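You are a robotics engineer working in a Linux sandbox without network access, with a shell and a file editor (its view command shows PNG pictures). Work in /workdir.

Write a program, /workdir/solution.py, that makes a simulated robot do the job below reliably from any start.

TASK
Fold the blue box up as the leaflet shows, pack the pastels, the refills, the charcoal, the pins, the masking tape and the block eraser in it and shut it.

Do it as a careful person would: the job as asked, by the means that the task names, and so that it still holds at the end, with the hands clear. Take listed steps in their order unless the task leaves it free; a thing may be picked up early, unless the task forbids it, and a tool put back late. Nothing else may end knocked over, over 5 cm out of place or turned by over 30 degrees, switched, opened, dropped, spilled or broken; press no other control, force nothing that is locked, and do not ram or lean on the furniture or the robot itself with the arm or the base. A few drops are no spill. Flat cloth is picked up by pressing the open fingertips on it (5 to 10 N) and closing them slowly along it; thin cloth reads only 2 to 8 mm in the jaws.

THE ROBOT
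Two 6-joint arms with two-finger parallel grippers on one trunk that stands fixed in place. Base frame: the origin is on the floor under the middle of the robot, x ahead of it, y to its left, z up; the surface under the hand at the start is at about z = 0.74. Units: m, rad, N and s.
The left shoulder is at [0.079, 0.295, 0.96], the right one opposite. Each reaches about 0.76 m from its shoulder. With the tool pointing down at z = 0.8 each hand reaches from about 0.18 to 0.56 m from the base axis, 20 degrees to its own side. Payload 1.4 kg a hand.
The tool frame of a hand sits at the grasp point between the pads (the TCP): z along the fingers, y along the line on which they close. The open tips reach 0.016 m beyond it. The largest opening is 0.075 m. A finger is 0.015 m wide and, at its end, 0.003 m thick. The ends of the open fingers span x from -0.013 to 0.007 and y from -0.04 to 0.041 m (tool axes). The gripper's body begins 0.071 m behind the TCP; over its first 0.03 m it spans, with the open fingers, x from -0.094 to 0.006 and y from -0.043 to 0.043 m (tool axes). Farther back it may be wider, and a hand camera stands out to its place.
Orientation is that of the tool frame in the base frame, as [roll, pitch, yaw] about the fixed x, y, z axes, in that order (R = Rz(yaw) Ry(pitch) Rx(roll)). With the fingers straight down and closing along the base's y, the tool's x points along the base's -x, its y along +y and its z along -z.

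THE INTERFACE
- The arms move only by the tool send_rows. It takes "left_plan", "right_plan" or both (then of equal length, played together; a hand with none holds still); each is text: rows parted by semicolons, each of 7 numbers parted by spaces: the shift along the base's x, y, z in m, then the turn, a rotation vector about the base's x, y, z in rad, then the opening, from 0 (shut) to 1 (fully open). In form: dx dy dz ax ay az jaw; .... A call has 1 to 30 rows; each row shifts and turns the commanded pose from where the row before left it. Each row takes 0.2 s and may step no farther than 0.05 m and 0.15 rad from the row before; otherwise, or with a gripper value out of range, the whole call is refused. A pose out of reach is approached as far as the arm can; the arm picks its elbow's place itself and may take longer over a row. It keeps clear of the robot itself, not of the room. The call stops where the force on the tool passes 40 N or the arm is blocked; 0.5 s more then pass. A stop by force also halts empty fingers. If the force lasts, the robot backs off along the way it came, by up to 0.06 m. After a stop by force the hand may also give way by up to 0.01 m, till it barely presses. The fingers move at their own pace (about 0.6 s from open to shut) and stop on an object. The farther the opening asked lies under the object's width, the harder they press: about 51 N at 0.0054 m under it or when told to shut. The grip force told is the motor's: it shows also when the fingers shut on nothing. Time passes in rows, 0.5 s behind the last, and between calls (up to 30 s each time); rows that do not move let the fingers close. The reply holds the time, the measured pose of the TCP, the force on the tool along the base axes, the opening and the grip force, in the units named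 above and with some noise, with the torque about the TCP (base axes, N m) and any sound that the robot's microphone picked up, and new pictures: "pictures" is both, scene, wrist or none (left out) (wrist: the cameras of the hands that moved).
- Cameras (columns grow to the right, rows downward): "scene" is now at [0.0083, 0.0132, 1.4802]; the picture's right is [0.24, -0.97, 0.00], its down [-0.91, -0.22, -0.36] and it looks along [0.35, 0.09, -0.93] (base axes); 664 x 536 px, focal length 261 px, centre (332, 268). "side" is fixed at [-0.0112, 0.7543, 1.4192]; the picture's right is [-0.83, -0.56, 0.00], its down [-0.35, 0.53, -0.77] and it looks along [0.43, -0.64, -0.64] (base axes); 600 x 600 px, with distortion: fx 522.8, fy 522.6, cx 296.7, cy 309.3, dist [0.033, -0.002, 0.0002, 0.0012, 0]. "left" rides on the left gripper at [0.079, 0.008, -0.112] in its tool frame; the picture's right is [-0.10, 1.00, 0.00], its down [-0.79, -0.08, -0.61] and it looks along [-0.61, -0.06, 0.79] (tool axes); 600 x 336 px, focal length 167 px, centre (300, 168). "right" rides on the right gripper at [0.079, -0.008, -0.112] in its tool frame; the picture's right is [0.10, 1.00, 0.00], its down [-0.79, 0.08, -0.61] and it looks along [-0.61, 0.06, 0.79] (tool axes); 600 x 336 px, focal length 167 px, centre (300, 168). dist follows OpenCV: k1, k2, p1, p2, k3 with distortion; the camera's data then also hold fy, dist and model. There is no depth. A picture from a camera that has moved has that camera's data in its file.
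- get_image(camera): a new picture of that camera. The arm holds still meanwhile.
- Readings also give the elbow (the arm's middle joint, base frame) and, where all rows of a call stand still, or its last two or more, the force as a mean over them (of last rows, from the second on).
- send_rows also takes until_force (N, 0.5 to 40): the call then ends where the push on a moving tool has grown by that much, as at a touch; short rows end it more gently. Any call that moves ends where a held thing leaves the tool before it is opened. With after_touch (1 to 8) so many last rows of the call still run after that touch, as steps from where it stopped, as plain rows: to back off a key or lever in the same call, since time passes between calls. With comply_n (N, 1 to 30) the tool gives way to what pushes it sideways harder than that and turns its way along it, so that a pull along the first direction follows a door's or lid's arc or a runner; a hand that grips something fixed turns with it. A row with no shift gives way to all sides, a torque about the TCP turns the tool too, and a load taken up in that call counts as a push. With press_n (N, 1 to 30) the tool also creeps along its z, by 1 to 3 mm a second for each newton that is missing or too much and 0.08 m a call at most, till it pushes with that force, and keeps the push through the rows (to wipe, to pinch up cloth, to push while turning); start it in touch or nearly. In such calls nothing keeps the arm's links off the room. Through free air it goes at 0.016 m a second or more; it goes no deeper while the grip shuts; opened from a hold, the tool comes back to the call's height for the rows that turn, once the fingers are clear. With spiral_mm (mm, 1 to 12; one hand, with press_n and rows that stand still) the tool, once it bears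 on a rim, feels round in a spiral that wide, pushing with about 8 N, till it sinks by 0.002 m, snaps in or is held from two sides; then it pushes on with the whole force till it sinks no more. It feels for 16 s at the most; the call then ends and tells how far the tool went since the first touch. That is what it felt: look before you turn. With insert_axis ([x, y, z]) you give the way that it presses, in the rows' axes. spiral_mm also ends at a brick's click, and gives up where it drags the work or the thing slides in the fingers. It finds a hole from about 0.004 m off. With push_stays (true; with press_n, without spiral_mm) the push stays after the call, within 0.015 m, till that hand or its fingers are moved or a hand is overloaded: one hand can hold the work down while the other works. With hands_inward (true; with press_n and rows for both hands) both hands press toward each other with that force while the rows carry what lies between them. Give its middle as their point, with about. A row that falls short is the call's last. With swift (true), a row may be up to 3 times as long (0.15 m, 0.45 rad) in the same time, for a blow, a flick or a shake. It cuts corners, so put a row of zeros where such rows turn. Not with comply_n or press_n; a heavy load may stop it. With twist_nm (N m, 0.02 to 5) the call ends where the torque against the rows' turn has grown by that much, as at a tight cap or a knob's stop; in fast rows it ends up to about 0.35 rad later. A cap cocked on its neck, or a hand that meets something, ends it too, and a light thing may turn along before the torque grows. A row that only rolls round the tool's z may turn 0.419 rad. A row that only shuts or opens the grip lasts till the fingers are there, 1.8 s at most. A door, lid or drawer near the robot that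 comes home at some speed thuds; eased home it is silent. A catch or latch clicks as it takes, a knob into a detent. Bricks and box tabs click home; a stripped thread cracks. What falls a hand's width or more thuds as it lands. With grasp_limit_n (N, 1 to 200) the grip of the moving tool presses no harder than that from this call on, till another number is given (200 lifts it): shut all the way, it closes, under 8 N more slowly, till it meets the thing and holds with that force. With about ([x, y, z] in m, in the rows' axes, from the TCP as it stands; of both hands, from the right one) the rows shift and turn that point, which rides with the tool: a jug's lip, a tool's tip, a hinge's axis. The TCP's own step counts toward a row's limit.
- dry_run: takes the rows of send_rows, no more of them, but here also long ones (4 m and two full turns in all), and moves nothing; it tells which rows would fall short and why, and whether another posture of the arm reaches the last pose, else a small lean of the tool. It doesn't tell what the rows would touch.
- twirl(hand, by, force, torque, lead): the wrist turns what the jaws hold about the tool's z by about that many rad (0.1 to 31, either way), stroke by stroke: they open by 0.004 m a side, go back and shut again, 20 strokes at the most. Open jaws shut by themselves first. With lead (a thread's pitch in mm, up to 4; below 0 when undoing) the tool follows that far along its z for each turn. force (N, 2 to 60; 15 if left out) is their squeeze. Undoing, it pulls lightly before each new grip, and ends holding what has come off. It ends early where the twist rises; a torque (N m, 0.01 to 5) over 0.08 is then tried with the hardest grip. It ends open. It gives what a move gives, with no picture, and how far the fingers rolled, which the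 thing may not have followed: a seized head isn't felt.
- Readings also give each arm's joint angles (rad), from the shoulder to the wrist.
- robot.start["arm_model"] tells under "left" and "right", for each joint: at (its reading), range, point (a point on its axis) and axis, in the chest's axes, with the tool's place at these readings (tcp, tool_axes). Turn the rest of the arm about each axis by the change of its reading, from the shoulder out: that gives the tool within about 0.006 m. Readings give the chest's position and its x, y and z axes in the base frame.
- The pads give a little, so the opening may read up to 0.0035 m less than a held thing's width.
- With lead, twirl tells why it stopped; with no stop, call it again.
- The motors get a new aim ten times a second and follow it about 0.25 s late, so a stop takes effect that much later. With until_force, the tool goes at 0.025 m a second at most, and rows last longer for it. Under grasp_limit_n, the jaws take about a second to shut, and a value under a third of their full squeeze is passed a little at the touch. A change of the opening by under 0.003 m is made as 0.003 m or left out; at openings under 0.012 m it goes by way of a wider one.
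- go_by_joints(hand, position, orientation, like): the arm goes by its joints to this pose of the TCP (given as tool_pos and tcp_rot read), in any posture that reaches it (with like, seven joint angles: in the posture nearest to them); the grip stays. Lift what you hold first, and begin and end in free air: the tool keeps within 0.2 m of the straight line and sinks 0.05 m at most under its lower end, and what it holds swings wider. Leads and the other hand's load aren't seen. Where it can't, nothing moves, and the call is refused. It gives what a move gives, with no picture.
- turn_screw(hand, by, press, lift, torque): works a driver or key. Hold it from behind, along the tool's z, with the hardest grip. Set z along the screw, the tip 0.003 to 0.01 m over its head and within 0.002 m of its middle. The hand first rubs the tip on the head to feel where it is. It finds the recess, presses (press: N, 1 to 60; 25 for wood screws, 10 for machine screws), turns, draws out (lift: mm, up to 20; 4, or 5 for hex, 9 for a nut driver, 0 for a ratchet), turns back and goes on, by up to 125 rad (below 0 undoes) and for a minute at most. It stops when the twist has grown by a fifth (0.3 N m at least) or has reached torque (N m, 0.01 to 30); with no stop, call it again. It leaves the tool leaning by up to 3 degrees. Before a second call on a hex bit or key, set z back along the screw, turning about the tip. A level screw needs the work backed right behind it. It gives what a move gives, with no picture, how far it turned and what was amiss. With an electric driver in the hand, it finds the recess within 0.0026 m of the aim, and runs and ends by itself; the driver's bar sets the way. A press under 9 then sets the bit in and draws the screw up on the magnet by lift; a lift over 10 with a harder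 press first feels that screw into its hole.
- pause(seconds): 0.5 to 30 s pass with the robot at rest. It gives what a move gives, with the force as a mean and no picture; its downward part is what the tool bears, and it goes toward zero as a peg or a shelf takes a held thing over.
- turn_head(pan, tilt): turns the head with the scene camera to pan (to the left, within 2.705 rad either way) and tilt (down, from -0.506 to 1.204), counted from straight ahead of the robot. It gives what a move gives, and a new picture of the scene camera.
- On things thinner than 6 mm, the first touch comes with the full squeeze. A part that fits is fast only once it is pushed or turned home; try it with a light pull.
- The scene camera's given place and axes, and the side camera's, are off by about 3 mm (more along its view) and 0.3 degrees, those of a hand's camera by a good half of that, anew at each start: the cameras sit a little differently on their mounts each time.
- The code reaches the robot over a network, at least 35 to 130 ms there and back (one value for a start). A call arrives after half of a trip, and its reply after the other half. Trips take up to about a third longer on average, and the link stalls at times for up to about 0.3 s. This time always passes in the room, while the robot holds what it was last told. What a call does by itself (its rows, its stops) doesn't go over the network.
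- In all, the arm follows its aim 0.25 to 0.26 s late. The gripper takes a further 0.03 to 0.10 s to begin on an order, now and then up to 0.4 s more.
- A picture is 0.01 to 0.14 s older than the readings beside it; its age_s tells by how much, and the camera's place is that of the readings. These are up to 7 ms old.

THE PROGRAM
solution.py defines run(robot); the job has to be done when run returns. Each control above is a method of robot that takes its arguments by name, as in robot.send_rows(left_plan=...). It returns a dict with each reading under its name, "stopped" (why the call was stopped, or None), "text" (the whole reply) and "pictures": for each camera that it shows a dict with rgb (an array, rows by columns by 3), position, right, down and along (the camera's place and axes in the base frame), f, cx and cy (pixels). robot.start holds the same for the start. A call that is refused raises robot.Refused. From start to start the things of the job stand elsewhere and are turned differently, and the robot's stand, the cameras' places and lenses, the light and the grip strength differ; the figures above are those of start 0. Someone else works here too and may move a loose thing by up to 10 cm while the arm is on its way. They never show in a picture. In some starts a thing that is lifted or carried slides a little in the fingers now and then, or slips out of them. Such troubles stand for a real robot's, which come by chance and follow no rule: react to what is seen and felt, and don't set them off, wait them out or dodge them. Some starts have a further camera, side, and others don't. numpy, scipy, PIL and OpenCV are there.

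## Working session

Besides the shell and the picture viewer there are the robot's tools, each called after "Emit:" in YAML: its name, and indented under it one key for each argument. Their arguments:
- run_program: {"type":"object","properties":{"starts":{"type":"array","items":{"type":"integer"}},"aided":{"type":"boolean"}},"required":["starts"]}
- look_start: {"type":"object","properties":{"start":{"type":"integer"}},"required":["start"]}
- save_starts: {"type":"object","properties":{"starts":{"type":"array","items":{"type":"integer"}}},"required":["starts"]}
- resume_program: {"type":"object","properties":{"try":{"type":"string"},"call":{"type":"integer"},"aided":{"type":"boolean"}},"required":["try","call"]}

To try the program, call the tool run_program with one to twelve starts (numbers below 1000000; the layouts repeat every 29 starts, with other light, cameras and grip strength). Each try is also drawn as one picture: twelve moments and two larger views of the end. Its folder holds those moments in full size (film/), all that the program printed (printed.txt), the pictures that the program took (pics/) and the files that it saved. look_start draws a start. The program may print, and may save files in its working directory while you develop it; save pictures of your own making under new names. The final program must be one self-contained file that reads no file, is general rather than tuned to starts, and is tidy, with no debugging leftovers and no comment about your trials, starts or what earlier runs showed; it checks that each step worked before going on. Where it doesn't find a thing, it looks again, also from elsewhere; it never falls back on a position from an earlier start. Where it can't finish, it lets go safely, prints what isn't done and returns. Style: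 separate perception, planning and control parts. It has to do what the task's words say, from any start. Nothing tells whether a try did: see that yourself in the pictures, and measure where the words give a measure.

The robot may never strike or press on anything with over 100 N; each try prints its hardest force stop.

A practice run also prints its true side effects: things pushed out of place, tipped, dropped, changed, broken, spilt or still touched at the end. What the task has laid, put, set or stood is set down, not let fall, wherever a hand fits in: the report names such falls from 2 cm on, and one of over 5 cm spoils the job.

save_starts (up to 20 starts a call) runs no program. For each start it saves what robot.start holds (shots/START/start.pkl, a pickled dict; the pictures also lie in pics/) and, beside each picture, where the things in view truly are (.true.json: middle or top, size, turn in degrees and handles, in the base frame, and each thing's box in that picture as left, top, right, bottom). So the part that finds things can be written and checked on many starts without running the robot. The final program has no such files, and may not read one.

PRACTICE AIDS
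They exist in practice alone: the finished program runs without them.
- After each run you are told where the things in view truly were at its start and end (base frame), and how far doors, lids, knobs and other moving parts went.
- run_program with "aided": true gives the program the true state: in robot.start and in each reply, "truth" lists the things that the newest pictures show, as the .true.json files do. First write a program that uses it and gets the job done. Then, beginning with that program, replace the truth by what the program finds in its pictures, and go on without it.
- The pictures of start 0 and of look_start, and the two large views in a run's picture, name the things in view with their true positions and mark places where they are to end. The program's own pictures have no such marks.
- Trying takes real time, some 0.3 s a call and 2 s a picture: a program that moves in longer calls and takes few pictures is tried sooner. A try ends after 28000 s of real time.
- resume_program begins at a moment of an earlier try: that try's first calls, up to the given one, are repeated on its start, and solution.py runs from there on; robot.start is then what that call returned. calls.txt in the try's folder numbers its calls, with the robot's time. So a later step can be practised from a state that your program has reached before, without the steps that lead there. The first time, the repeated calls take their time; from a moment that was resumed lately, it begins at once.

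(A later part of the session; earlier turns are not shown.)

View /workdir/runs/136_start246/film.png

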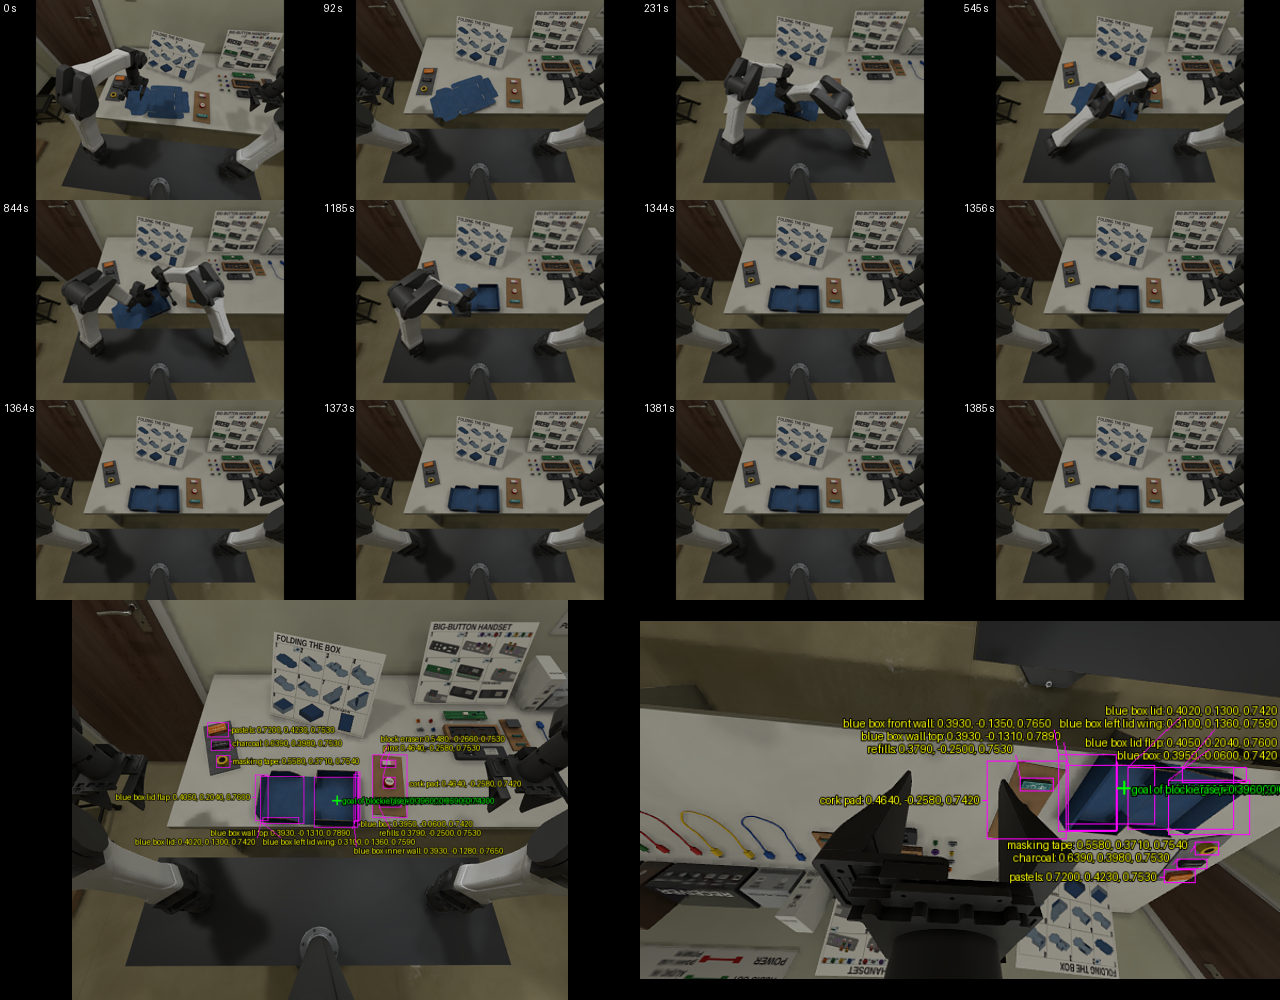

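View /workdir/runs/136_start242/film.png

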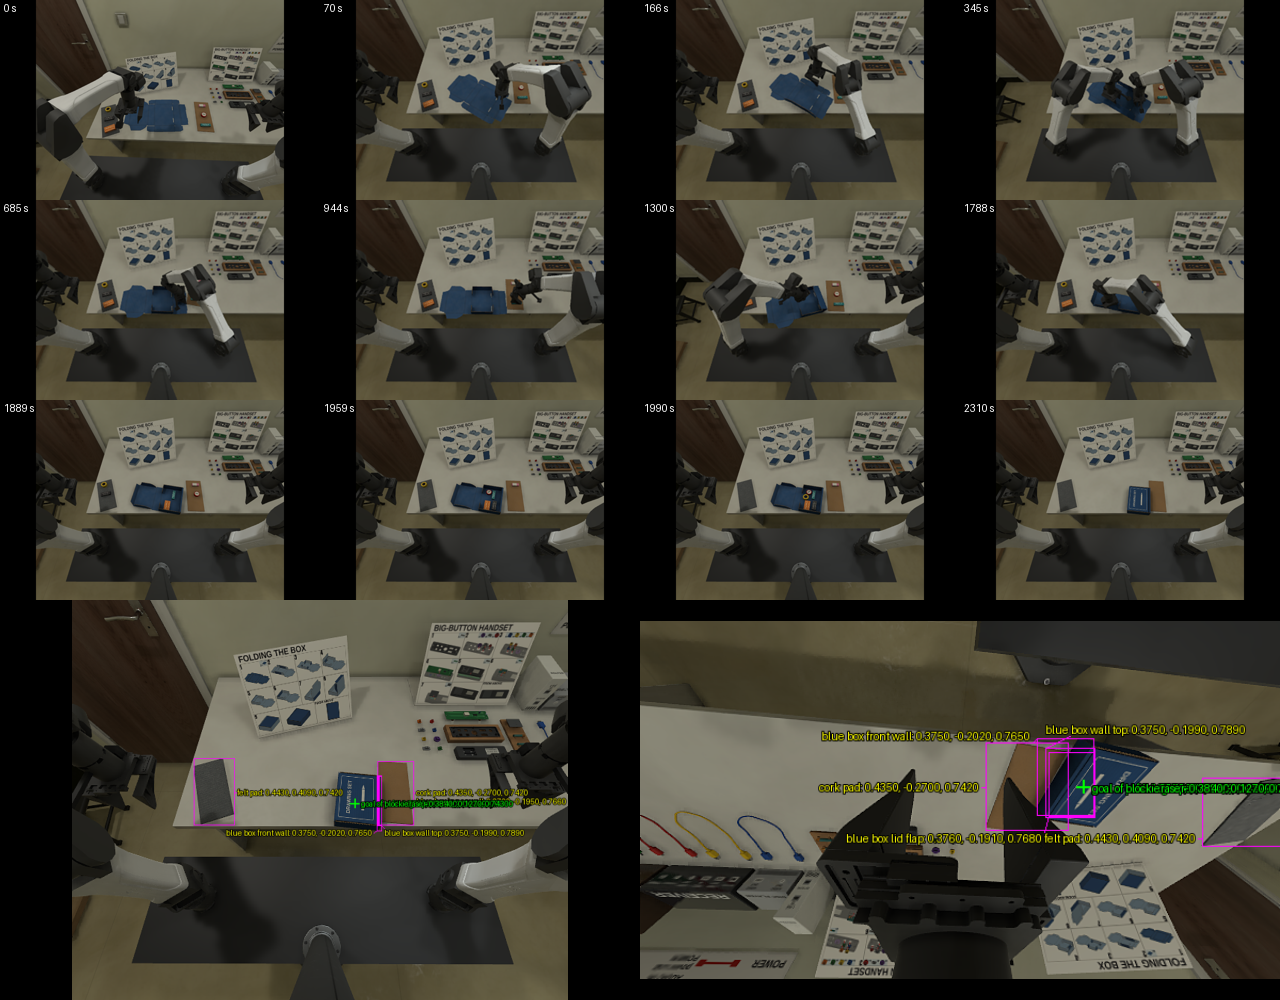

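```bash
cd /workdir && cat runs/136_start246/printed.txt | tail -20; cat runs/136_start242/printed.txt | tail; ls runs/136_start246; ls runs/136_start246/pics | wc -l; head -c 1500 runs/136_start246/calls.txt
```

```text
Not done: pack the pastels; pack the refills; pack the charcoal; pack the pins; pack the masking tape; pack the block eraser; check the near lid wing; check the far lid wing; check the contents; raise the back wall; shut the lid
The box is packed and shut.
calls.txt
film
film.png
pics
printed.txt
solution.py
262
1 3.2 s send_rows
2 4.4 s turn_head
3 4.5 s get_image
4 8.6 s send_rows
5 8.6 s get_image
6 8.8 s get_image
7 11.8 s send_rows
8 11.9 s get_image
9 12.0 s get_image
10 16.0 s send_rows
11 16.1 s get_image
12 16.2 s get_image
13 20.8 s send_rows
14 20.9 s get_image
15 22.2 s send_rows
16 23.2 s send_rows
17 24.6 s send_rows
18 25.8 s send_rows
19 27.2 s send_rows
20 28.1 s send_rows
21 29.3 s send_rows
22 31.7 s send_rows
23 32.9 s send_rows
24 33.0 s get_image
25 34.4 s send_rows
26 35.6 s send_rows
27 38.0 s send_rows
28 39.1 s send_rows
29 39.2 s get_image
30 40.6 s send_rows
31 41.9 s send_rows
32 44.3 s send_rows
33 45.5 s send_rows
34 45.7 s get_image
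35 47.0 s send_rows
36 48.2 s send_rows
37 50.6 s send_rows
38 51.8 s send_rows
39 51.9 s get_image
40 53.3 s send_rows
41 54.5 s send_rows
42 56.1 s send_rows
43 57.3 s send_rows
44 57.3 s get_image
45 58.3 s send_rows
46 61.9 s send_rows
47 64.7 s send_rows
48 64.8 s get_image
49 66.3 s send_rows
50 67.7 s send_rows
51 68.9 s send_rows
52 70.5 s send_rows
53 71.5 s send_rows
54 74.3 s send_rows
55 75.1 s send_rows
56 77.9 s send_rows
57 81.7 s send_rows
58 86.7 s send_rows
59 86.8 s get_image
60 91.3 s send_rows
61 92.3 s turn_head
62 92.4 s get_image
63 99.2 s send_rows
64 99.2 s get_image
65 104.9 s send_rows
66 108.3 s send_rows
67 108.3 s get_image
68 110.1 s send_rows
69 111.1 s send_rows
70 112.4 s send_rows
71 113.6 s send_rows
72 118.0 s send_rows
73 118.1 s get_image
74 119.5 s send_rows
75 120.5 s send_rows
76 1
```

```bash
cd /workdir && ls runs/136_start246/pics | grep scene | grep png | tr '\n' ' '; echo; ls runs/136_start242/pics | grep scene | grep png | tr '\n' ' '; echo; cat d2/wp.py; ls runs/136_start246/film
```

```text
000_scene.png 002_scene.png 003_scene.png 074_scene.png 075_scene.png 505_scene.png 506_scene.png 655_scene.png 656_scene.png 657_scene.png 658_scene.png 659_scene.png 660_scene.png 661_scene.png 662_scene.png 663_scene.png 664_scene.png 665_scene.png 666_scene.png 667_scene.png 668_scene.png 669_scene.png 670_scene.png 671_scene.png 672_scene.png 673_scene.png 674_scene.png 675_scene.png 676_scene.png 677_scene.png 678_scene.png 
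000_scene.png 002_scene.png 003_scene.png 871_scene.png 872_scene.png 892_scene.png 893_scene.png 911_scene.png 912_scene.png 932_scene.png 933_scene.png 950_scene.png 951_scene.png 971_scene.png 972_scene.png 
# wp.py run from to [cam] [scale] : sheet of watched pictures
import sys,pickle,numpy as np,cv2
L=pickle.load(open('/workdir/runs/%s/log.pkl'%sys.argv[1],'rb')); a,b=int(sys.argv[2]),int(sys.argv[3]); cam=sys.argv[4] if len(sys.argv)>4 else ''
crop=eval(sys.argv[5]) if len(sys.argv)>5 else None; cols=int(sys.argv[6]) if len(sys.argv)>6 else 3
ims=[]
for r in L:
    if a<=r['n']<=b and (cam in('','all') or r['name'][0]==cam[0] and (r['name']==cam or len(cam)==1)):
        im=np.ascontiguousarray(r['pic']['rgb'][...,::-1])
        if r['name'] in('left','right'): im=im[::-1,::-1]
        if crop: im=im[crop[1]:crop[3],crop[0]:crop[2]]
        im=cv2.resize(im,(1200//cols,int(1200//cols*im.shape[0]/im.shape[1])),interpolation=cv2.INTER_CUBIC); cv2.putText(im,'%d %s'%(r['n'],r['tag'][-12:]),(3,14),0,.45,(0,255,255),1); ims.append(im)
h=max(i.shape[0] for i in ims); ims=[np.pad(i,((0,h-i.shape[0]),(0,0),(0,0))) for i in ims]
while len(ims)%cols: ims.append(ims[0]*0)
cv2.imwrite('/workdir/tmp/w.png',np.vstack([np.hstack(ims[i:i+cols]) for i in range(0,len(ims),cols)])); print(len(ims))
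00_0s.png
01_92s.png
02_231s.png
03_545s.png
04_844s.png
05_1185s.png
06_1344s.png
07_1356s.png
08_1364s.png
09_1373s.png
10_1381s.png
11_1385s.png
```

```bash
cd /workdir && cat src/k_job.py
```

```text
# ======================================================================================
# The job
# ======================================================================================

def attempt(cell, ranges, skill, *arguments):
    """Try a skill; then, with the hands off, see how the creases that it moves have come to rest."""
    ran_through = True
    try:
        skill(cell, *arguments)
        cell.unhold()
        cell.setbacks = 0
    except Trouble as trouble:
        ran_through = False
        cell.let_go()
        if isinstance(trouble, Lost):
            cell.find_box(ranges)
    try:
        cell.measure(ranges)
    except Trouble:
        cell.let_go()
    return ran_through


def lift_panel(cell, name, enough=14):
    for _ in range(12):
        if cell.box.angles[name] >= enough:
            return True
        attempt(cell, {name: (0, 48, 8)}, pinch_up, name)
    return cell.box.angles[name] >= 0.75 * enough


def raise_panel(cell, name, peak, seconds, enough):
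    """Bend a panel so far that it springs back no farther than to the angle that is enough."""
    for allowance in (0, 0, 1, 2, 3, 4, 5):
        if cell.box.angles[name] >= enough - allowance:
            return True
        if not lift_panel(cell, name):
            return False
        attempt(cell, {name: (0, 0.62 * peak, 9)}, sweep_over, name, peak, seconds)
        if cell.box.angles[name] > enough - 8:
            peak = min(peak + 5, 166)
    return cell.box.angles[name] >= enough - 6


def check_panel(cell, name, *fold):
    attempt(cell, {name: (50, 100, 10)}, lambda cell: None)
    return raise_panel(cell, name, *fold)


def fold_ear(cell, name, peak, wanted, enough):
    for _ in range(5):
        ran_through = attempt(cell, {name: (-10, 110, 10)}, turn_ear, name, peak)
        angle = cell.box.angles[name]
        if ran_through and angle >= enough:
            return True
        if angle > wanted - 25:
            peak = min(peak + (wanted - angle) / 0.6, 170)
    return angle >= enough - 4


def lock_front_wall(cell):
    """Its two tabs click as they go home."""
    ranges = dict(zip(STRIP, [(0, 90, 15), (9, 99, 30), (8, 98, 18)]))
    for _ in range(10):
        if not is_upright(cell.box.angles):
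            if not is_raised(strip_angles(cell)):
                lift_panel(cell, "inner", 15)
            if not attempt(cell, ranges, crack_strip):
                continue
        attempt(cell, ranges, tuck_strip)
        if cell.rig.clicks >= 2 or is_upright(cell.box.angles):
            cell.belief.expect_angles(dict(zip(STRIP, (89.5, 87, 92))), 1)
            attempt(cell, {"front": (30, 90, 15)}, press_home, *WALL_TOP)
            if cell.rig.clicks >= 2 and is_upright(cell.box.angles):
                return True
    return is_upright(cell.box.angles)


def pack(cell, item):
    """Put an item in its slot.  One that lies in the box, but askew, is taken up again a few times."""
    sightings = []
    for _ in range(12):
        try:
            if item not in cell.packed and not cell.find_items(item):
                continue
            spot = cell.spots[item]
            if is_inside(spot) and (is_stowed(item, spot, cell.packed) or sum(map(is_inside, sightings)) >= 3):
                return True
            blocker = cell.planner.blocker(item, cell.spots)
            if blocker and pack(cell, blocker):
                continue
            sure = any(max(offset(item, spot, earlier)) < 8 for earlier in sightings)
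            sightings.append(spot)
            stow(cell, item, sure)
        except Trouble as trouble:
            cell.let_go()
            cell.note(item, None)
            if isinstance(trouble, Lost):
                cell.find_box()
    return False


def check_contents(cell):
    """Look the packed box over, and set right what is missing or in the way of the lid."""
    for _ in range(3):
        for item in cell.look_inside():
            cell.note(item, None)
        amiss = [item for item in ITEMS if item not in cell.packed or not is_clear(item, cell.packed[item])]
        if not amiss:
            break
        if not all(pack(cell, item) for item in amiss):
            return False
    return True


def set_back_ears(cell, enough):
    """One that a finger has pushed outward would block the back wall."""
    for side in SIDES:
        name = f"{side} back ear"
        attempt(cell, {name: (50, 110, 10)}, lambda cell: None)
        if cell.box.angles[name] < enough:
            attempt(cell, {name: (50, 110, 10)}, turn_ear, name, NUDGE)


def raise_back_wall(cell):
    for failures in range(8):
        if cell.box.angles["back"] < 9:
            set_back_ears(cell, 85 + 5 * min(failures, 2))
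        attempt(cell, {"back": (0, 60, 6), "lid": (0, 40, 8)}, lift_lid if cell.box.angles["back"] < 9 else push_lid_up)
        if cell.box.angles["back"] >= 31:
            return True
    return False


def shut_box(cell):
    """The lid stays down only with its flap tucked in."""
    for _ in range(5):
        attempt(cell, {"back": (30, 90, 15), "lid": (0, 96, 12)}, close_lid)
        if cell.box.angles["back"] + cell.box.angles["lid"] > 160:
            cell.belief.expect_angles({"back": 87.5, "lid": 90}, 1)
            home = [attempt(cell, {"lid": (54, 96, 6)}, press_home, *press) for press in (LID_EDGE, WALL_TOP)]
            if cell.box.angles["lid"] > 78:
                return home[0]
    return False


SIDE_FOLD = 155, 8, 85      # degrees to bend, seconds to hold, and degrees to keep
WING_FOLD = 152, 5, 85      # a wing that leans outward would land on the side wall
FLAP_FOLD = 136, 0, 56
WALL_TOP = -67, 24, 58      # where along v to press, how hard, and how high the fingers may stay
LID_EDGE = -52, 10, 51
STEPS = [
    *((f"raise the {side} side wall", raise_panel, side, *SIDE_FOLD) for side in SIDES),
    *((f"check the {side} side wall", check_panel, side, *SIDE_FOLD) for side in SIDES),
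    *((f"turn in the {side} front ear", fold_ear, f"{side} front ear", 146, 84, 74) for side in SIDES),
    *((f"turn in the {side} back ear", fold_ear, f"{side} back ear", 157, 91, 87) for side in SIDES),
    ("lock the front wall", lock_front_wall),
    ("fold the lid flap", raise_panel, "flap", *FLAP_FOLD),
    *((f"fold the {side} lid wing", raise_panel, f"{side} wing", *WING_FOLD) for side in SIDES),
    *((f"pack the {item.name}", pack, item) for item in ITEMS),
    *((f"check the {side} lid wing", check_panel, f"{side} wing", *WING_FOLD) for side in SIDES),
    ("check the contents", check_contents),
    ("raise the back wall", raise_back_wall),
    ("shut the lid", shut_box)]


def carry_out(cell, step, *arguments):
    cell.setbacks = 0
    for _ in range(3):
        try:
            return step(cell, *arguments)
        except Trouble:
            cell.let_go()
    return False


def run(robot):
    cell, left = Workcell(robot), list(STEPS)
    try:
        cell.get_ready()
        while left and carry_out(cell, *left[0][1:]):
            del left[0]
        cell.park(*HANDS)
    except (Trouble, Unfinished) as reason:
        print("Stopped:", reason)
        cell.let_go()
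    print("Not done: " + "; ".join(step[0] for step in left) if left else "The box is packed and shut.")
```

```bash
cd /workdir && cat src/g_workcell.py
```

```text
class Lost(Trouble):
    """The box is not where it was last seen."""


class Unfinished(Exception):
    """The job cannot go on."""


class Workcell:
    """Ties looking, planning and moving together.  Its waypoints are in the box frame."""

    def __init__(self, robot):
        self.rig = Rig(robot)
        self.belief = self.rig.belief
        self.ground = None
        self.hand_cameras = {}      # in the tool frame, each with its pixels that the fingers leave free
        self.holds = {}             # the waypoint with which a hand holds the box
        self.loose = {}             # where the items outside the box were last seen, in the base frame
        self.packed = {}            # and those inside, in the box frame
        self.first_sight = {}       # of each item: the picture, and its spot there
        self.setbacks = 0           # how many attempts in a row were broken off

    @property
    def box(self):
        return self.belief.box

    @property
    def planner(self):
        return Planner(self.belief, self.ground)

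    def tool(self, hand):
        return invert(self.box.pose) @ self.rig.tool(hand)

    @property
    def spots(self):
        return {**{item: invert(self.box.pose) @ spot for item, spot in self.loose.items()}, **self.packed}

    # ---- moving

    def go(self, hand, *waypoints, **options):
        """A hand that holds the box meanwhile leans against what the other one pushes."""
        paths = {hand: [waypoint.on(self.box) for waypoint in waypoints]}
        for holder, hold in self.holds.items():
            paths.setdefault(holder, [
                hold._replace(pose=self.rig.aim(holder), force=hold.force - waypoint.force * [0.8, 0.8, 0])
                for waypoint in paths[hand]])
        self.rig.move(paths, **options)

    def go_both(self, pairs, **options):
        self.rig.move({hand: [waypoint.on(self.box) for waypoint in path]
                       for hand, path in zip(HANDS, zip(*pairs))}, **options)

    def place(self, hand, *waypoints, **options):
        """Go through free air and come to rest right on the last waypoint."""
        self.go(hand, *waypoints, dwell=1, **options)
        self.rig.settle(hand)

    def touch(self, hand, waypoint):
        """Feel for the surface under a waypoint, which tells how high the fingertips truly are."""
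        arm, height = self.rig.arms[hand], TABLE + apply(waypoint.pose, waypoint.at)[2]
        for _ in range(3):
            self.go(hand, waypoint.shifted(z=-5), step=5, dwell=1)
            short = apply(self.rig.tool(hand), waypoint.at)[2] - (height - 5)
            self.belief.absorb_touch(hand, arm.angles, waypoint.at, height - 0.25 * max(short, 0))
            arm.goal = None
            if short > 2:
                break

    def shut(self, hand, waypoint, force):
        """The gap at which the fingers come to rest."""
        arm = self.rig.arms[hand]
        self.go(hand, waypoint, sudden=True, dwell=4, grasp_limit_n=force)
        before = np.inf
        while 12 < arm.gap < before - 0.7:
            before = arm.gap
            self.go(hand, waypoint, dwell=1)
        return arm.gap

    def sink(self, hand, waypoint):
        """Press down toward a waypoint, never aiming far below where the tool has got to."""
        for _ in range(6):
            above = self.tool(hand)[2, 3] - waypoint.pose[2, 3]
            self.go(hand, waypoint._replace(pose=waypoint.shifted(z=max(above - 3, 0)).pose), dwell=1)
            if above < 3:
                break

    def release(self, hand, waypoint, *onward):
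        least = min(self.rig.arms[hand].gap + 7, OPEN)
        self.go(hand, *(w.opened(max(w.gap, least)) for w in (waypoint,) * 3 + onward),
                sudden=True, grasp_limit_n=200)

    def travel(self, goals, **options):
        """To these waypoints, given in the base frame, by the joints."""
        self.rig.swing({hand: self.planner.route(hand, self.rig.postures(),
                                                 self.rig.readings_for(hand, goal.pose), goal.gap)
                        for hand, goal in goals.items()}, goals, **options)

    def park(self, *hands):
        for hand in hands:
            if length(difference(self.rig.tool(hand), PARKED[hand].pose)[:3]) > 40:
                self.travel({hand: PARKED[hand]})

    def approach(self, hand, waypoint, **options):
        """Bring a hand near its work and see from there how the box lies."""
        if OTHER[hand] not in self.holds:
            self.park(OTHER[hand])
        self.travel({hand: waypoint.on(self.box)}, **options)
        self.look(hand)

    def hold(self, hand, waypoint):
        self.go(hand, waypoint, step=4)
        self.holds[hand] = waypoint.on(self.box)

    def hold_down(self, hand, waypoint):
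        self.approach(hand, waypoint.shifted(z=HOVER))
        self.place(hand, waypoint.shifted(z=22), waypoint.shifted(z=7), step=25)
        self.touch(hand, waypoint)
        self.hold(hand, waypoint)

    def unhold(self):
        for hand in list(self.holds):
            self.park(OTHER[hand])
            del self.holds[hand]
            here = self.rig.here(hand)
            here = here.opened(here.gap or 35)
            self.rig.move({hand: [here] * 3 + [here.shifted(z=8), here.shifted(z=HOVER - 7)]},
                          sudden=True, grasp_limit_n=200)

    def let_go(self):
        """Loosen the fingers and draw the hands out, wherever they are; apart, if they block each other."""
        holders, self.holds = self.holds, {}
        self.setbacks += 1
        for aside in (0, 20, 35, 50):
            for hand in sorted(HANDS, key=lambda hand: hand in holders):
                here = self.rig.here(hand).opened(min(self.rig.arms[hand].gap + 18, OPEN))
                if here.pose[2, 3] < TABLE + 220:
                    out = here.shifted(*(aside * SIDE[hand] * Y - (40 - aside / 2) * here.pose[:3, 2]))
                    with suppress(Trouble):
                        self.rig.move({hand: [here] * 3 + [out, out.shifted(z=40 + aside / 2)]},
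                                      step=20, sudden=True, grasp_limit_n=200)
                        self.park(hand)

    # ---- looking

    def view(self, name):
        picture = self.rig.call("get_image", camera=name)["pictures"][name]
        return View(name, picture, self.belief, self.rig.postures())

    def observe(self, views, **options):
        fit = observe_box(self.belief, views, **options)
        for arm in self.rig.arms.values():
            arm.goal = None
        return fit

    def look(self, hand, spread=3, **options):
        views = [self.view(hand)]
        self.belief.loosen(spread)
        if self.observe(views, **options).refuted:
            self.belief.loosen(12)
            if self.observe(views, reaches=(28, 16, 8, 3)).refuted:
                raise Lost("the box is not where it was")
        return views[0]

    def head_views(self):
        self.park(*HANDS)
        for pan in (0, 0.4, -0.4):
            self.rig.call("turn_head", pan=pan, tilt=1.1)
            yield self.view("scene")

    def hand_views(self, *places):
        for place in places:
            for hand, waypoint in self.planner.overlooks(*place):
                self.park(OTHER[hand])
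                self.travel({hand: waypoint})
                yield self.view(hand)

    def find_box(self, ranges=None, swing=30):
        """Search the whole table with the head camera.  Creases with a range may be at any angle in it."""
        ranges = ranges or {}
        grid = itertools.product(*(np.linspace(low, high, 4 if len(ranges) < 3 else 2)
                                   for low, high, _ in ranges.values()))
        shapes = [self.box] + [self.box.folded(dict(zip(ranges, angles))) for angles in grid if angles]
        for view in self.head_views():
            box = locate_box(view, shapes, self.box.yaw + np.arange(-swing, swing + 1, 3))
            if box:
                self.belief.expect_place((box.x, box.y, box.yaw), 8)
                self.belief.expect_angles({name: box.angles[name] for name in ranges}, 8)
                self.observe([view], ranges=ranges)
                return view
        raise Unfinished("the box is nowhere to be seen")

    def measure(self, ranges):
        """Find the angles of some creases, and the place of the box, with the hands off it.

        A lone angle that comes as a surprise has to show from a second place.
        """
        expected = self.box.angles
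        for search in (False, True):
            if search:
                self.find_box(ranges)
            views, support = [], 0
            for _, hand, waypoint in self.planner.lookouts(ranges, self.hand_cameras):
                self.park(OTHER[hand])
                self.travel({hand: waypoint})
                views.append(self.view(hand))
                self.belief.loosen(5)
                fit = self.observe(views, ranges=ranges)
                angles = self.box.angles
                surprise = len(views) == len(ranges) == 1 and not search and any(
                    angles[name] > expected[name] + 35 for name in ranges)
                beyond = any(angles[name] > high + 9 for name, (_, high, _) in ranges.items())
                support = 0 if surprise or beyond else fit.support()
                if support > 0.78 and all(fit.support(name) > 0.55 for name in ranges):
                    return
                if fit.refuted and not search:      # no hand goes near a box whose shape is unknown
                    break
            if support > 0.6:
                return

    def note(self, item, spot):
        self.loose.pop(item, None)
        self.packed.pop(item, None)
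        if spot is not None and is_inside(invert(self.box.pose) @ spot):
            self.packed[item] = invert(self.box.pose) @ spot
        elif spot is not None:
            self.loose[item] = spot

    def is_credible(self, view, item, spot):
        """A look-alike that lay there all along is not the item."""
        earlier, first = self.first_sight.get(item, (view, spot))
        return length(spot[:2, 3] - first[:2, 3]) < 20 or has_changed(view, earlier, spot)

    def find_items(self, wanted):
        """Search the table and the box, from the head and then from the hands, till the wanted item shows."""
        places = (self.box.x, self.box.y), (400, 300), (400, -300)
        for view in itertools.chain(self.head_views(), self.hand_views(*places)):
            for item in ITEMS:
                if item == wanted or item not in self.spots and view.name == "scene":
                    spot = locate_item(view, item, self.ground, credible=partial(self.is_credible, view, item))
                    self.note(item, spot)
                    if spot is not None:
                        self.first_sight.setdefault(item, (view, spot))
            if wanted in self.spots:
                return True
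        return False

    def look_inside(self):
        """Note which items have moved in the box, and tell which don't show there."""
        items, known = ITEMS, dict(self.packed)
        for view in self.hand_views((self.box.x, self.box.y)):
            self.belief.loosen(3)
            self.observe([view])
            items = [item for item in items if not self.see_item(view, item, known.get(item, item.home))]
            if not items:
                break
        for item, spot in known.items():        # an item lies between two sightings that agree
            if item in self.packed and max(offset(item, spot, self.packed[item])) < 9:
                self.packed[item] = frame(spot[:3, :3], (spot + self.packed[item])[:3, 3] / 2)
        return items

    def see_item(self, view, item, expected):
        """Whether an item shows where it is expected, or else in the box; its spot is noted."""
        def credible(spot):
            spot = invert(self.box.pose) @ spot
            return offset(item, spot, expected)[0] < 25 or is_inside(spot) and all(
                offset(item, spot, taken)[0] > 12 for other, taken in self.packed.items() if other != item)

        spot = locate_item(view, item, self.ground, self.box.pose @ expected, credible)
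        if spot is not None:
            self.note(item, spot)
        return spot is not None

    def get_ready(self):
        """Find the blank and the free table, and learn how the hands lie off their readings."""
        self.rig.swing({hand: [self.rig.readings_for(hand, PARKED[hand].pose)] for hand in HANDS}, PARKED)
        self.belief.expect_place((450, -50, 0), 100)
        self.ground = survey_ground(self.find_box(swing=75), self.box)
        for number, (u, v, height, tilt, turn) in enumerate(
                [(-20, 132, 120, 15, 0), (-60, 108, 80, 30, 40), (10, 144, 70, 20, -35)]):
            goals = {}
            for hand in HANDS:
                point = apply(self.box.pose, [u, 40 + v * SIDE[hand], height])
                aimed = hand_at(point, self.belief.chains[hand].bearing(point), tilt).pose
                spun = twisted(np.r_[ZERO, aimed[:3, 2] * turn * SIDE[hand] * DEG], point) @ aimed
                goals[hand] = Waypoint(spun, OPEN)
            self.rig.swing({hand: [self.rig.readings_for(hand, goals[hand].pose)] for hand in HANDS}, goals)
            views = [self.view(hand) for hand in HANDS]
            for view in views:
                angles = self.rig.arms[view.name].angles
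                observe_fingers(self.belief, view, angles)
                mount = invert(self.belief.chains[view.name].forward(angles)[0]) @ view.told.pose
                self.hand_cameras.setdefault(view.name, (replace(view.told, pose=mount), view.free))
            self.observe(views, reaches=(8, 4) if number else (25, 15, 8, 4))
```

```bash
cd /workdir && python3 - <<'E'
import cv2,numpy as np,glob
ims=[]
for f in ['film/00_0s.png','pics/003_scene.png','pics/075_scene.png','film/02_231s.png','film/03_545s.png','film/04_844s.png','pics/506_scene.png','film/05_1185s.png']:
    im=cv2.imread('runs/136_start246/'+f); c=im[120:350,60:500]; c=cv2.resize(c,None,fx=1.4,fy=1.4,interpolation=cv2.INTER_CUBIC); cv2.putText(c,f,(3,14),0,.5,(0,255,255),1); ims.append(c)
cv2.imwrite('tmp/w.png',np.vstack([np.hstack(ims[i:i+2]) for i in range(0,8,2)]))
E
```

```text
(no output)
```

View /workdir/tmp/w.png

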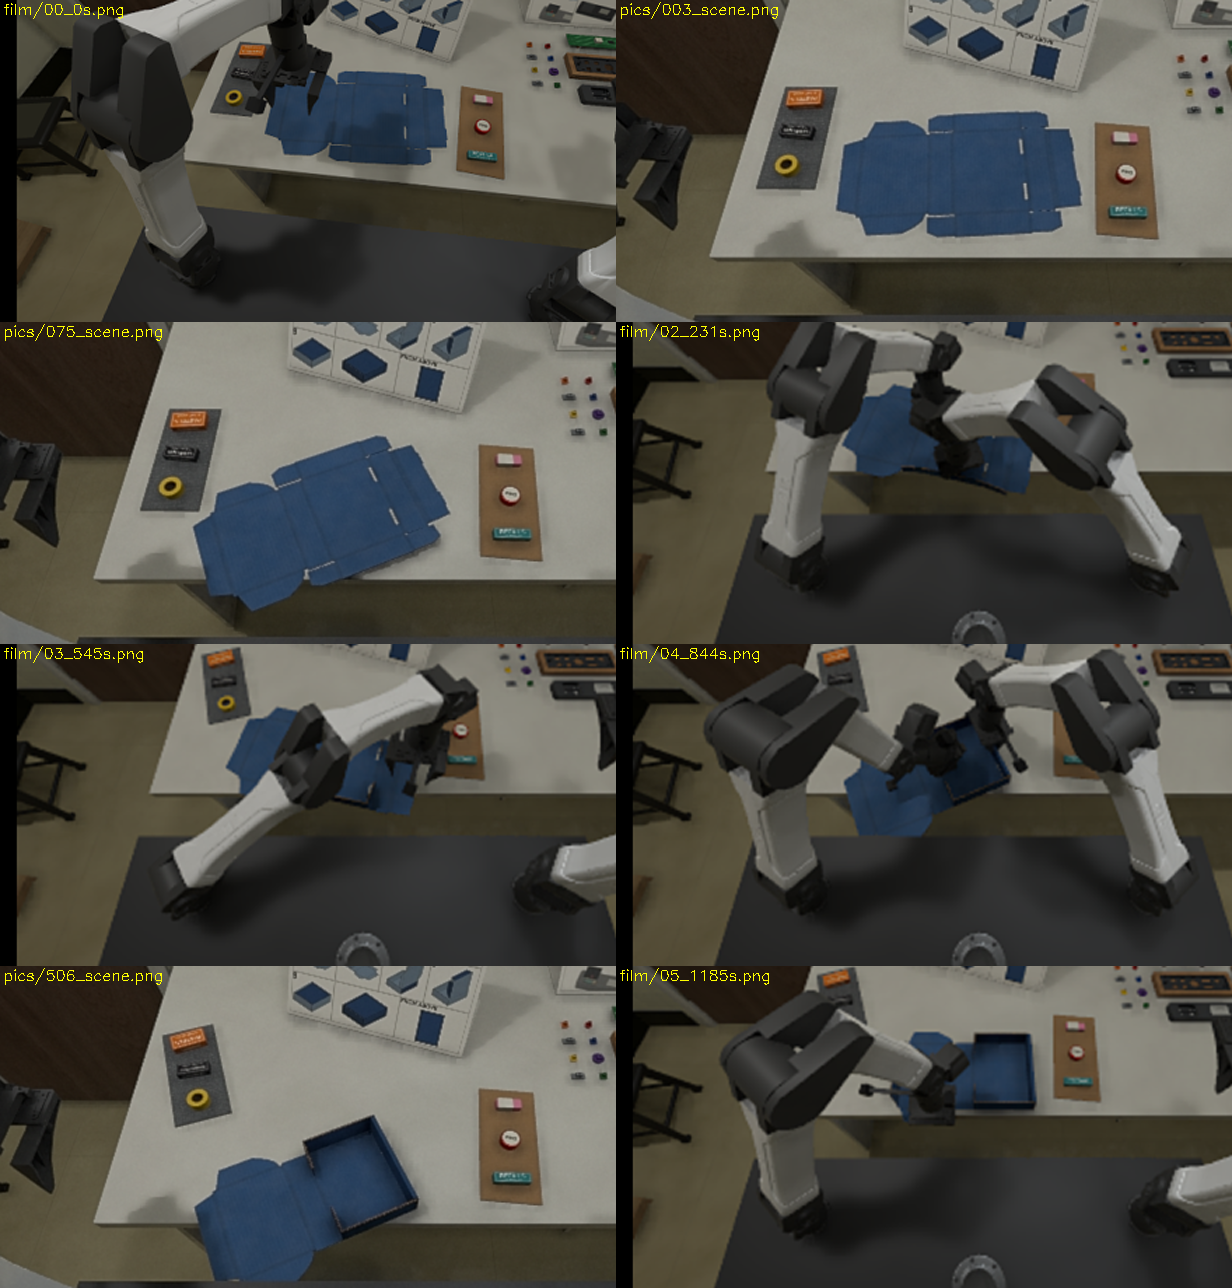

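```bash
cd /workdir && cat src/h_skills.py
```

```text
# ======================================================================================
# Skills
# ======================================================================================

def drag(cell, grip, goal):
    """Draw the flat blank over the table, in short strokes, since the fingers slip on it."""
    cell.travel({hand: above.on(cell.box) for hand, above in zip(HANDS, grip.pair(HOVER))})
    cell.look("left")
    for hand, pressing in zip(HANDS, grip.pair()):
        cell.place(hand, pressing.shifted(z=7))
        cell.touch(hand, pressing)
    for _ in range(8):
        far = length(goal.corners() - cell.box.corners()).max()
        if far < 10:
            break
        aim, paths = cell.box.toward(goal, min(1.3, 75 / far)), {}
        cell.go_both([grip.pair(10)], dwell=1)
        cell.go_both([grip.pair(), grip.pair(press=6)], step=4)
        for hand, pressing in zip(HANDS, grip.pair(press=6)):
            start, end = pressing.on(cell.box), pressing.on(aim)
            way = apply(end.pose, TIP) - apply(start.pose, TIP)
            force = start.force + 3.5 * way / max(length(way), 1)
            paths[hand] = [pressing.on(cell.box.toward(aim, share))._replace(force=force)
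                           for share in (0.02, 0.5, 1)] + [end, end.shifted(z=12)]
        cell.rig.move(paths, step=12)
        reached = cell.box.toward(aim, 0.66)
        cell.belief.expect_place((reached.x, reached.y, reached.yaw), 8)
        cell.go_both([grip.pair(HOVER)], dwell=1)
        cell.look("left", reaches=(24, 14, 7, 3))
    cell.go_both([grip.pair(HOVER + 20)])


def slide(cell, grip, goal):
    """Move the box over the table by one of its walls."""
    hand = grip.hand
    cell.approach(hand, grip.pose(HOVER, 48))
    cell.place(hand, grip.pose(gap=48))
    if cell.shut(hand, grip.pose(), 25) > 14:
        raise Trouble("the wall is not between the fingers")
    path = [grip.pose().shifted(z=3).on(cell.box.toward(goal, share)) for share in np.linspace(0, 1, 6)]
    cell.rig.move({hand: path + [grip.pose().on(goal)]}, step=14, turn=0.05, dwell=1)
    cell.belief.expect_place((goal.x, goal.y, goal.yaw), 5)
    cell.release(hand, grip.pose(gap=40), grip.pose(HOVER + 15, 40))
    cell.look(hand)


def prepare(cell, ways, shapes=(), spots=(), press=23):
    """Choose a way, slide the box if there is no room for any, and hold it down."""
    least = 75 if cell.packed else -60 if cell.box.angles["front"] > 10 else -np.inf
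    spots = [spot for spot in spots if spot[1] > least]
    if cell.setbacks > 1:       # what has failed twice is better done another way
        chance = np.random.default_rng(cell.setbacks)
        ways = [replace(way, cost=way.cost + chance.uniform(0, 10)) for way in ways]
        chance.shuffle(spots)
    for moves in range(4):
        plan = cell.planner.arrange(ways, shapes, spots, press, moves)
        if not plan.grip:
            break
        (drag if isinstance(plan.grip, Drag) else slide)(cell, plan.grip, plan.box)
    if plan.room < 0:
        raise Trouble("the arms have no room for it")
    if plan.hold:
        cell.hold_down(OTHER[plan.way.hand], plan.hold)
    return plan.way


def shapes_with(cell, *changes):
    return [cell.box.angles] + [cell.box.folded(change).angles for change in changes]


def pinch_up(cell, name):
    way = prepare(cell, pinches(name, cell.box.angles))
    hand = way.hand
    cell.approach(hand, way.above())
    cell.place(hand, way.lowered(16), way.lowered(9))
    cell.touch(hand, way.lowered(CARD))
    cell.go(hand, way.lowered(CARD, way.PRESS), step=4)
    gap = cell.shut(hand, way.shut(), 15)
    inset = way.inset(cell.tool(hand), gap)
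    cell.go(hand, *way.rolling(inset, gap), turn=0.14)
    cell.go(hand, *way.leaving(inset, gap, cell.rig.arms[hand].gap), sudden=True, grasp_limit_n=200)
    cell.belief.expect_angles({name: 15}, 8)


def sweep_over(cell, name, peak, seconds):
    if name in SIDES:
        spots = lattice((0, -40, 40), (50, -50, 0, 100, -100, 150))
    elif name == "flap":
        spots = lattice((0, -35, 35), (150, 100, 180))
    else:
        spots = lattice((0, -40, 40), (140, 100, 240, 50))
    way = prepare(cell, sweeps(name, cell.box.angles[name], peak),
                  shapes_with(cell, {name: 90}, {name: peak}), spots)
    hand = way.hand
    cell.approach(hand, way.above())
    cell.place(hand, way.beside(14, 3))
    cell.go(hand, way.beside(8, 0), way.at_angle(way.angle), dwell=1)
    extra = 0
    for angles in way.stages():
        cell.go(hand, *(way.urged(angle, extra) for angle in angles), dwell=1)
        if "wing" in name and angles[-1] < 100:     # pushed so far from where it is held, the box gives way
            cell.belief.expect_angles({name: 80}, 10)
            cell.look(hand, 6, ranges={name: (30, 120, 10)})
            cell.go(hand, way.urged(angles[-1], extra), dwell=1)
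        for _ in range(3):      # a finger that lags would slide down to the crease
            lag = way.lag(cell.tool(hand), angles[-1])
            if lag > 4:
                extra = min(extra + 0.3 * lag, 7)
                cell.go(hand, way.urged(angles[-1], extra), dwell=1)
    if seconds:
        cell.go(hand, way.urged(peak, extra), dwell=5 * seconds - 4)
    cell.go(hand, *way.leaving())
    cell.belief.expect_angles({name: 0.57 * peak}, 8)


NUDGE = 104     # degrees to which an ear turns so lightly that the box needs no holding


def turn_ear(cell, name, peak):
    side, end = np.sign(PANELS[name].hinge)
    spots = lattice((0, -50 * side, 50 * side), (40, 100, 150, 200) if end < 0 else (-40, -100, 170, 220))
    way = prepare(cell, ear_turns(name, cell.box.angles, peak),
                  shapes_with(cell, *({name: angle} for angle in (45, 90, 120, peak))),
                  spots if peak > NUDGE else (), 20)
    hand = way.hand
    cell.approach(hand, way.around(HOVER))
    cell.place(hand, way.around())
    if cell.shut(hand, way.pose(way.first, 0), 40) < 0.7:
        raise Trouble("the ear is not between the fingers")
    cell.go(hand, *way.turning(way.first, peak), dwell=20)
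    cell.go(hand, *way.turning(peak, 90))
    cell.release(hand, way.pose(90, 22), way.pose(90, 22, HOVER))
    cell.belief.expect_angles({name: max(0.57 * peak, min(way.angle + 10, 88))}, 8)


STRIP_HOLDS = lattice((0, -40, 40), (35, 50, 62))      # on the floor, which else would tip up


def strip_angles(cell):
    return tuple(cell.box.angles[name] for name in STRIP)


def crack_strip(cell):
    way = prepare(cell, cracks(strip_angles(cell)), shapes_with(cell), STRIP_HOLDS)
    hand, approach, over = way.hand, way.approach(), (16, 8, 104)
    cell.approach(hand, approach[0])
    cell.place(hand, approach[1])
    cell.go(hand, *approach[2:], step=12, dwell=1)
    if not 0.7 < cell.shut(hand, way.along(way.taken, way.HELD), 200) < 6:
        raise Trouble("the inner wall is not between the fingers")
    cell.go(hand, *way.bending(way.taken, over, way.HELD, 250), dwell=5)
    cell.go(hand, *way.bending(over, way.FLATTENED, way.HELD + 2, -100))
    cell.go(hand, *way.regripping(), step=14)
    for lap in (-9, -6.5, -4):
        cell.go(hand, way.along(way.UPRIGHT, lap, 12, -60), sudden=True, dwell=2)
        short = way.beyond(cell.tool(hand)) - lap
        if abs(short) > 1:
            cell.go(hand, way.along(way.UPRIGHT, lap - short, 12, -60), dwell=1)
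        cell.shut(hand, way.along(way.UPRIGHT, lap, 0, 0), 200)
        cell.go(hand, *way.bending(way.UPRIGHT, way.LEANING, lap, 380), dwell=1)
        if way.bend(cell.tool(hand)) > 20:
            break
        cell.go(hand, *way.bending(way.LEANING, way.UPRIGHT, lap, 0))
    else:
        raise Trouble("the wall top does not bend")
    cell.go(hand, *way.bending(way.LEANING, (45, 75, 0), lap, 300),
            *way.bending((45, 75, 0), (16, 112, 0), lap, 250), dwell=15)
    cell.go(hand, *way.bending((16, 112, 0), (76, 48, 0), lap, 30))
    cell.release(hand, *(way.along((60, 55, 0), beyond, 25).opened(37) for beyond in (lap, 55)))
    cell.belief.expect_angles(dict(zip(STRIP, (42, 50, 25))), 5)


def tuck_strip(cell):
    shapes = shapes_with(cell, *(dict(zip(STRIP, (90, angle, angle))) for angle in (45, 90)))
    way = prepare(cell, tucks(), shapes, STRIP_HOLDS, 18)
    hand = way.hand
    if is_upright(cell.box.angles):
        cell.approach(hand, way.clamp(86).opened(37))
        cell.place(hand, way.clamp(14).opened(37))
    else:
        cell.rig.clicks = 0
        cell.approach(hand, way.start().shifted(0, -10, 50))
        cell.place(hand, way.start())
        cell.go(hand, *way.raising(), step=12)
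        cell.go(hand, *way.rolling(), step=12, dwell=2)
    for ease in (1, 0.3, 1.7):      # eased, the fingers slide down and draw the tabs into their slots
        gap = cell.shut(hand, way.clamp(18), 200)
        if gap > 12.5:
            raise Trouble("the inner wall does not come home")
        eased = way.clamp(10, 18).opened(gap - ease)
        cell.go(hand, eased.shifted(z=10), eased.shifted(z=14), sudden=True, dwell=3)
        cell.sink(hand, eased)
        if cell.rig.clicks >= 2:
            break
        cell.release(hand, way.clamp(18), way.clamp(18))
    cell.release(hand, way.clamp(18).opened(37), way.clamp(86).opened(37))


def press_home(cell, v, force, highest):
    """Press on the top of the box, which has to go down to the height of its walls."""
    way = prepare(cell, presses(v))
    cell.approach(way.hand, way.pose(HOVER + 25))
    cell.place(way.hand, way.pose(68))
    cell.sink(way.hand, way.pose(50, 6))
    cell.sink(way.hand, way.pose(press=force))
    height = apply(cell.tool(way.hand), TIP)[2]
    cell.go(way.hand, way.pose(68), way.pose(HOVER + 25), step=20)
    if height > highest:
        raise Trouble("something is in the way")


def hold_front_wall(cell, way, moment=0):
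    cell.approach("right", way.holding(HOVER + 12, 35))
    cell.place("right", way.holding(gap=35))
    if not 4 < cell.shut("right", way.holding(), 200) < 14:
        raise Trouble("the front wall is not between the fingers")
    cell.hold("right", way.holding(force=(0, -8), moment=moment))


def lift_lid(cell):
    way = prepare(cell, lid_ways(LidLift, cell.box.angles, (25, 15, 35)))
    hold_front_wall(cell, way, 500)
    cell.approach("left", way.pose(way.back, 75, 30))
    cell.place("left", way.pose(way.back, gap=30))
    cell.shut("left", way.pose(way.back), 25)
    cell.go("left", *(way.pose(back, lift=1.3) for back in np.linspace(way.back, 50, 8)[1:]), dwell=3)
    cell.go("left", *map(way.pose, (41, 32, 24)))
    cell.release("left", way.pose(24, gap=30), way.pose(24, 65, 30))
    cell.belief.expect_angles({"back": 14, "flap": way.flap - 3}, 8)


def push_lid_up(cell):
    way = prepare(cell, lid_ways(LidPush, cell.box.angles, (25, 15)))
    hold_front_wall(cell, way, 300)
    cell.approach("left", way.keys()[0])
    cell.place("left", way.pose(way.back, 40))
    cell.go("left", *(way.pose(back, push=1.3) for back in np.linspace(way.back, 94, 10)), dwell=15)
    cell.go("left", *map(way.pose, (80, 65, 50)), way.pose(48, 34), way.keys()[-1])
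    cell.belief.expect_angles({"back": 39}, 8)


def close_lid(cell):
    way = prepare(cell, lid_ways(LidClose, cell.box.angles, (0, 10)))
    hold_front_wall(cell, way)
    cell.approach("left", way.start())
    cell.place("left", way.spanning(way.back, way.lid, out=12))
    cell.holds.clear()
    cell.go_both(way.raising(), step=15)
    cell.go_both(way.handing_over(), dwell=1)
    cell.go_both(way.lowering(), step=10, dwell=1)
    cell.place("right", *way.withdrawing())
    cell.belief.expect_angles({"back": 88, "lid": way.AJAR, "flap": way.flap}, 4)
    cell.look("right", 6, ranges={"lid": (36, 84, 8)})
    if cell.box.angles["lid"] < way.AJAR - 16:
        raise Trouble("the lid has met something")
    way = replace(way, flap=cell.box.angles["flap"])
    cell.go_both([way.ready()], dwell=1)
    for hand in HANDS:
        cell.rig.settle(hand)
    cell.go_both(way.tucking(), step=8, dwell=1)
    cell.go_both(way.pressing(), step=10, dwell=1)
    cell.go_both([(way.spanning(90, 90).shifted(0, 15, 30).opened(OPEN), way.pointing((-110, 90)))])
    cell.belief.expect_angles({"back": 89, "lid": 91, "flap": 88}, 5)


def come_over(cell, item, sure):
    """Bring a hand right over an item.  Returns the way to stow it, with the grasp where the item lies."""
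    for _ in range(3):
        ways = cell.planner.stows(item, cell.spots) or cell.planner.stows(item, cell.spots, wedge=6)
        if not ways:
            raise Trouble(f"no hand gets at the {item.name}")
        way, planned = prepare(cell, ways), cell.spots[item]
        cell.park(OTHER[way.hand])
        cell.travel({way.hand: replace(way.grasp, spot=planned).above().on(cell.box)})
        if not cell.see_item(cell.view(way.hand), item, planned) and not sure:
            break
        if max(offset(item, cell.spots[item], planned)) < 15:
            return replace(way, grasp=replace(way.grasp, spot=cell.spots[item]))
    raise Trouble(f"no sign of the {item.name}")


def fetch(cell, item, grasp, sure):
    """Take an item up.  Returns the gap of the fingers on it."""
    hand, around = grasp.hand, grasp.pose(grasp.spare)
    cell.place(hand, around.shifted(z=HOVER - 20), around.shifted(z=20))
    if item in cell.loose and not sure:
        seen = locate_item(cell.view(hand), item, cell.ground, cell.loose[item])
        if seen is not None and (abs(invert(cell.loose[item]) @ seen)[:2, 3] > (16, grasp.spare / 2 + 2)).any():
            raise Trouble(f"the {item.name} is no longer between the fingers")
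    cell.go(hand, around, step=8, dwell=1)
    if apply(cell.tool(hand), TIP)[2] > apply(around.pose, TIP)[2] + 5:
        raise Trouble("a finger has landed on something")
    cell.go(hand, grasp.pose(4), dwell=1)
    cell.go(hand, grasp.pose(4).opened(0), sudden=True, dwell=5, grasp_limit_n=15)
    gap = cell.rig.arms[hand].gap
    if not item.size[2] - 5 < gap < grasp.width + 6:
        raise Trouble(f"the fingers have no proper hold of the {item.name}")
    cell.go(hand, grasp.pose(4).opened(0).shifted(z=HOVER), step=18, carrying=True)
    return gap


def set_down(cell, hand, waypoint, gap):
    """Lower what the fingers hold at this gap, and let go of it."""
    held = waypoint.opened(0)
    cell.place(hand, held.shifted(z=HOVER - 15), held.shifted(z=24), step=18, carrying=True)
    if cell.rig.arms[hand].gap < gap - 6:
        raise Slipped("the fingers are empty")
    cell.go(hand, held, step=6, dwell=2)
    cell.release(hand, waypoint)
    cell.go(hand, waypoint.shifted(z=25), waypoint.shifted(z=HOVER - 12), waypoint.shifted(z=HOVER).opened(OPEN),
            step=18, dwell=2)


def stow(cell, item, sure):
    """Sure: its spot has been seen twice, so glare in the hand's camera is no reason to stop."""
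    way = come_over(cell, item, sure)
    hand, arm = way.hand, cell.rig.arms[way.hand]
    if item in cell.packed and is_stowed(item, cell.packed[item], cell.packed):
        return
    gap = fetch(cell, item, way.grasp, sure)
    try:
        cell.approach(hand, way.pose(HOVER).opened(0), carrying=True)
        set_down(cell, hand, way.pose(), gap)
    except Trouble:
        if arm.opening == 0 and arm.gap > gap - 6:
            cell.travel({hand: way.grasp.pose(7).shifted(z=HOVER).opened(0).on(cell.box)})
            set_down(cell, hand, way.grasp.pose(7), gap)
        raise
    if not cell.see_item(cell.look(hand), item, item.home):
        raise Trouble(f"no sign of the {item.name}")
```

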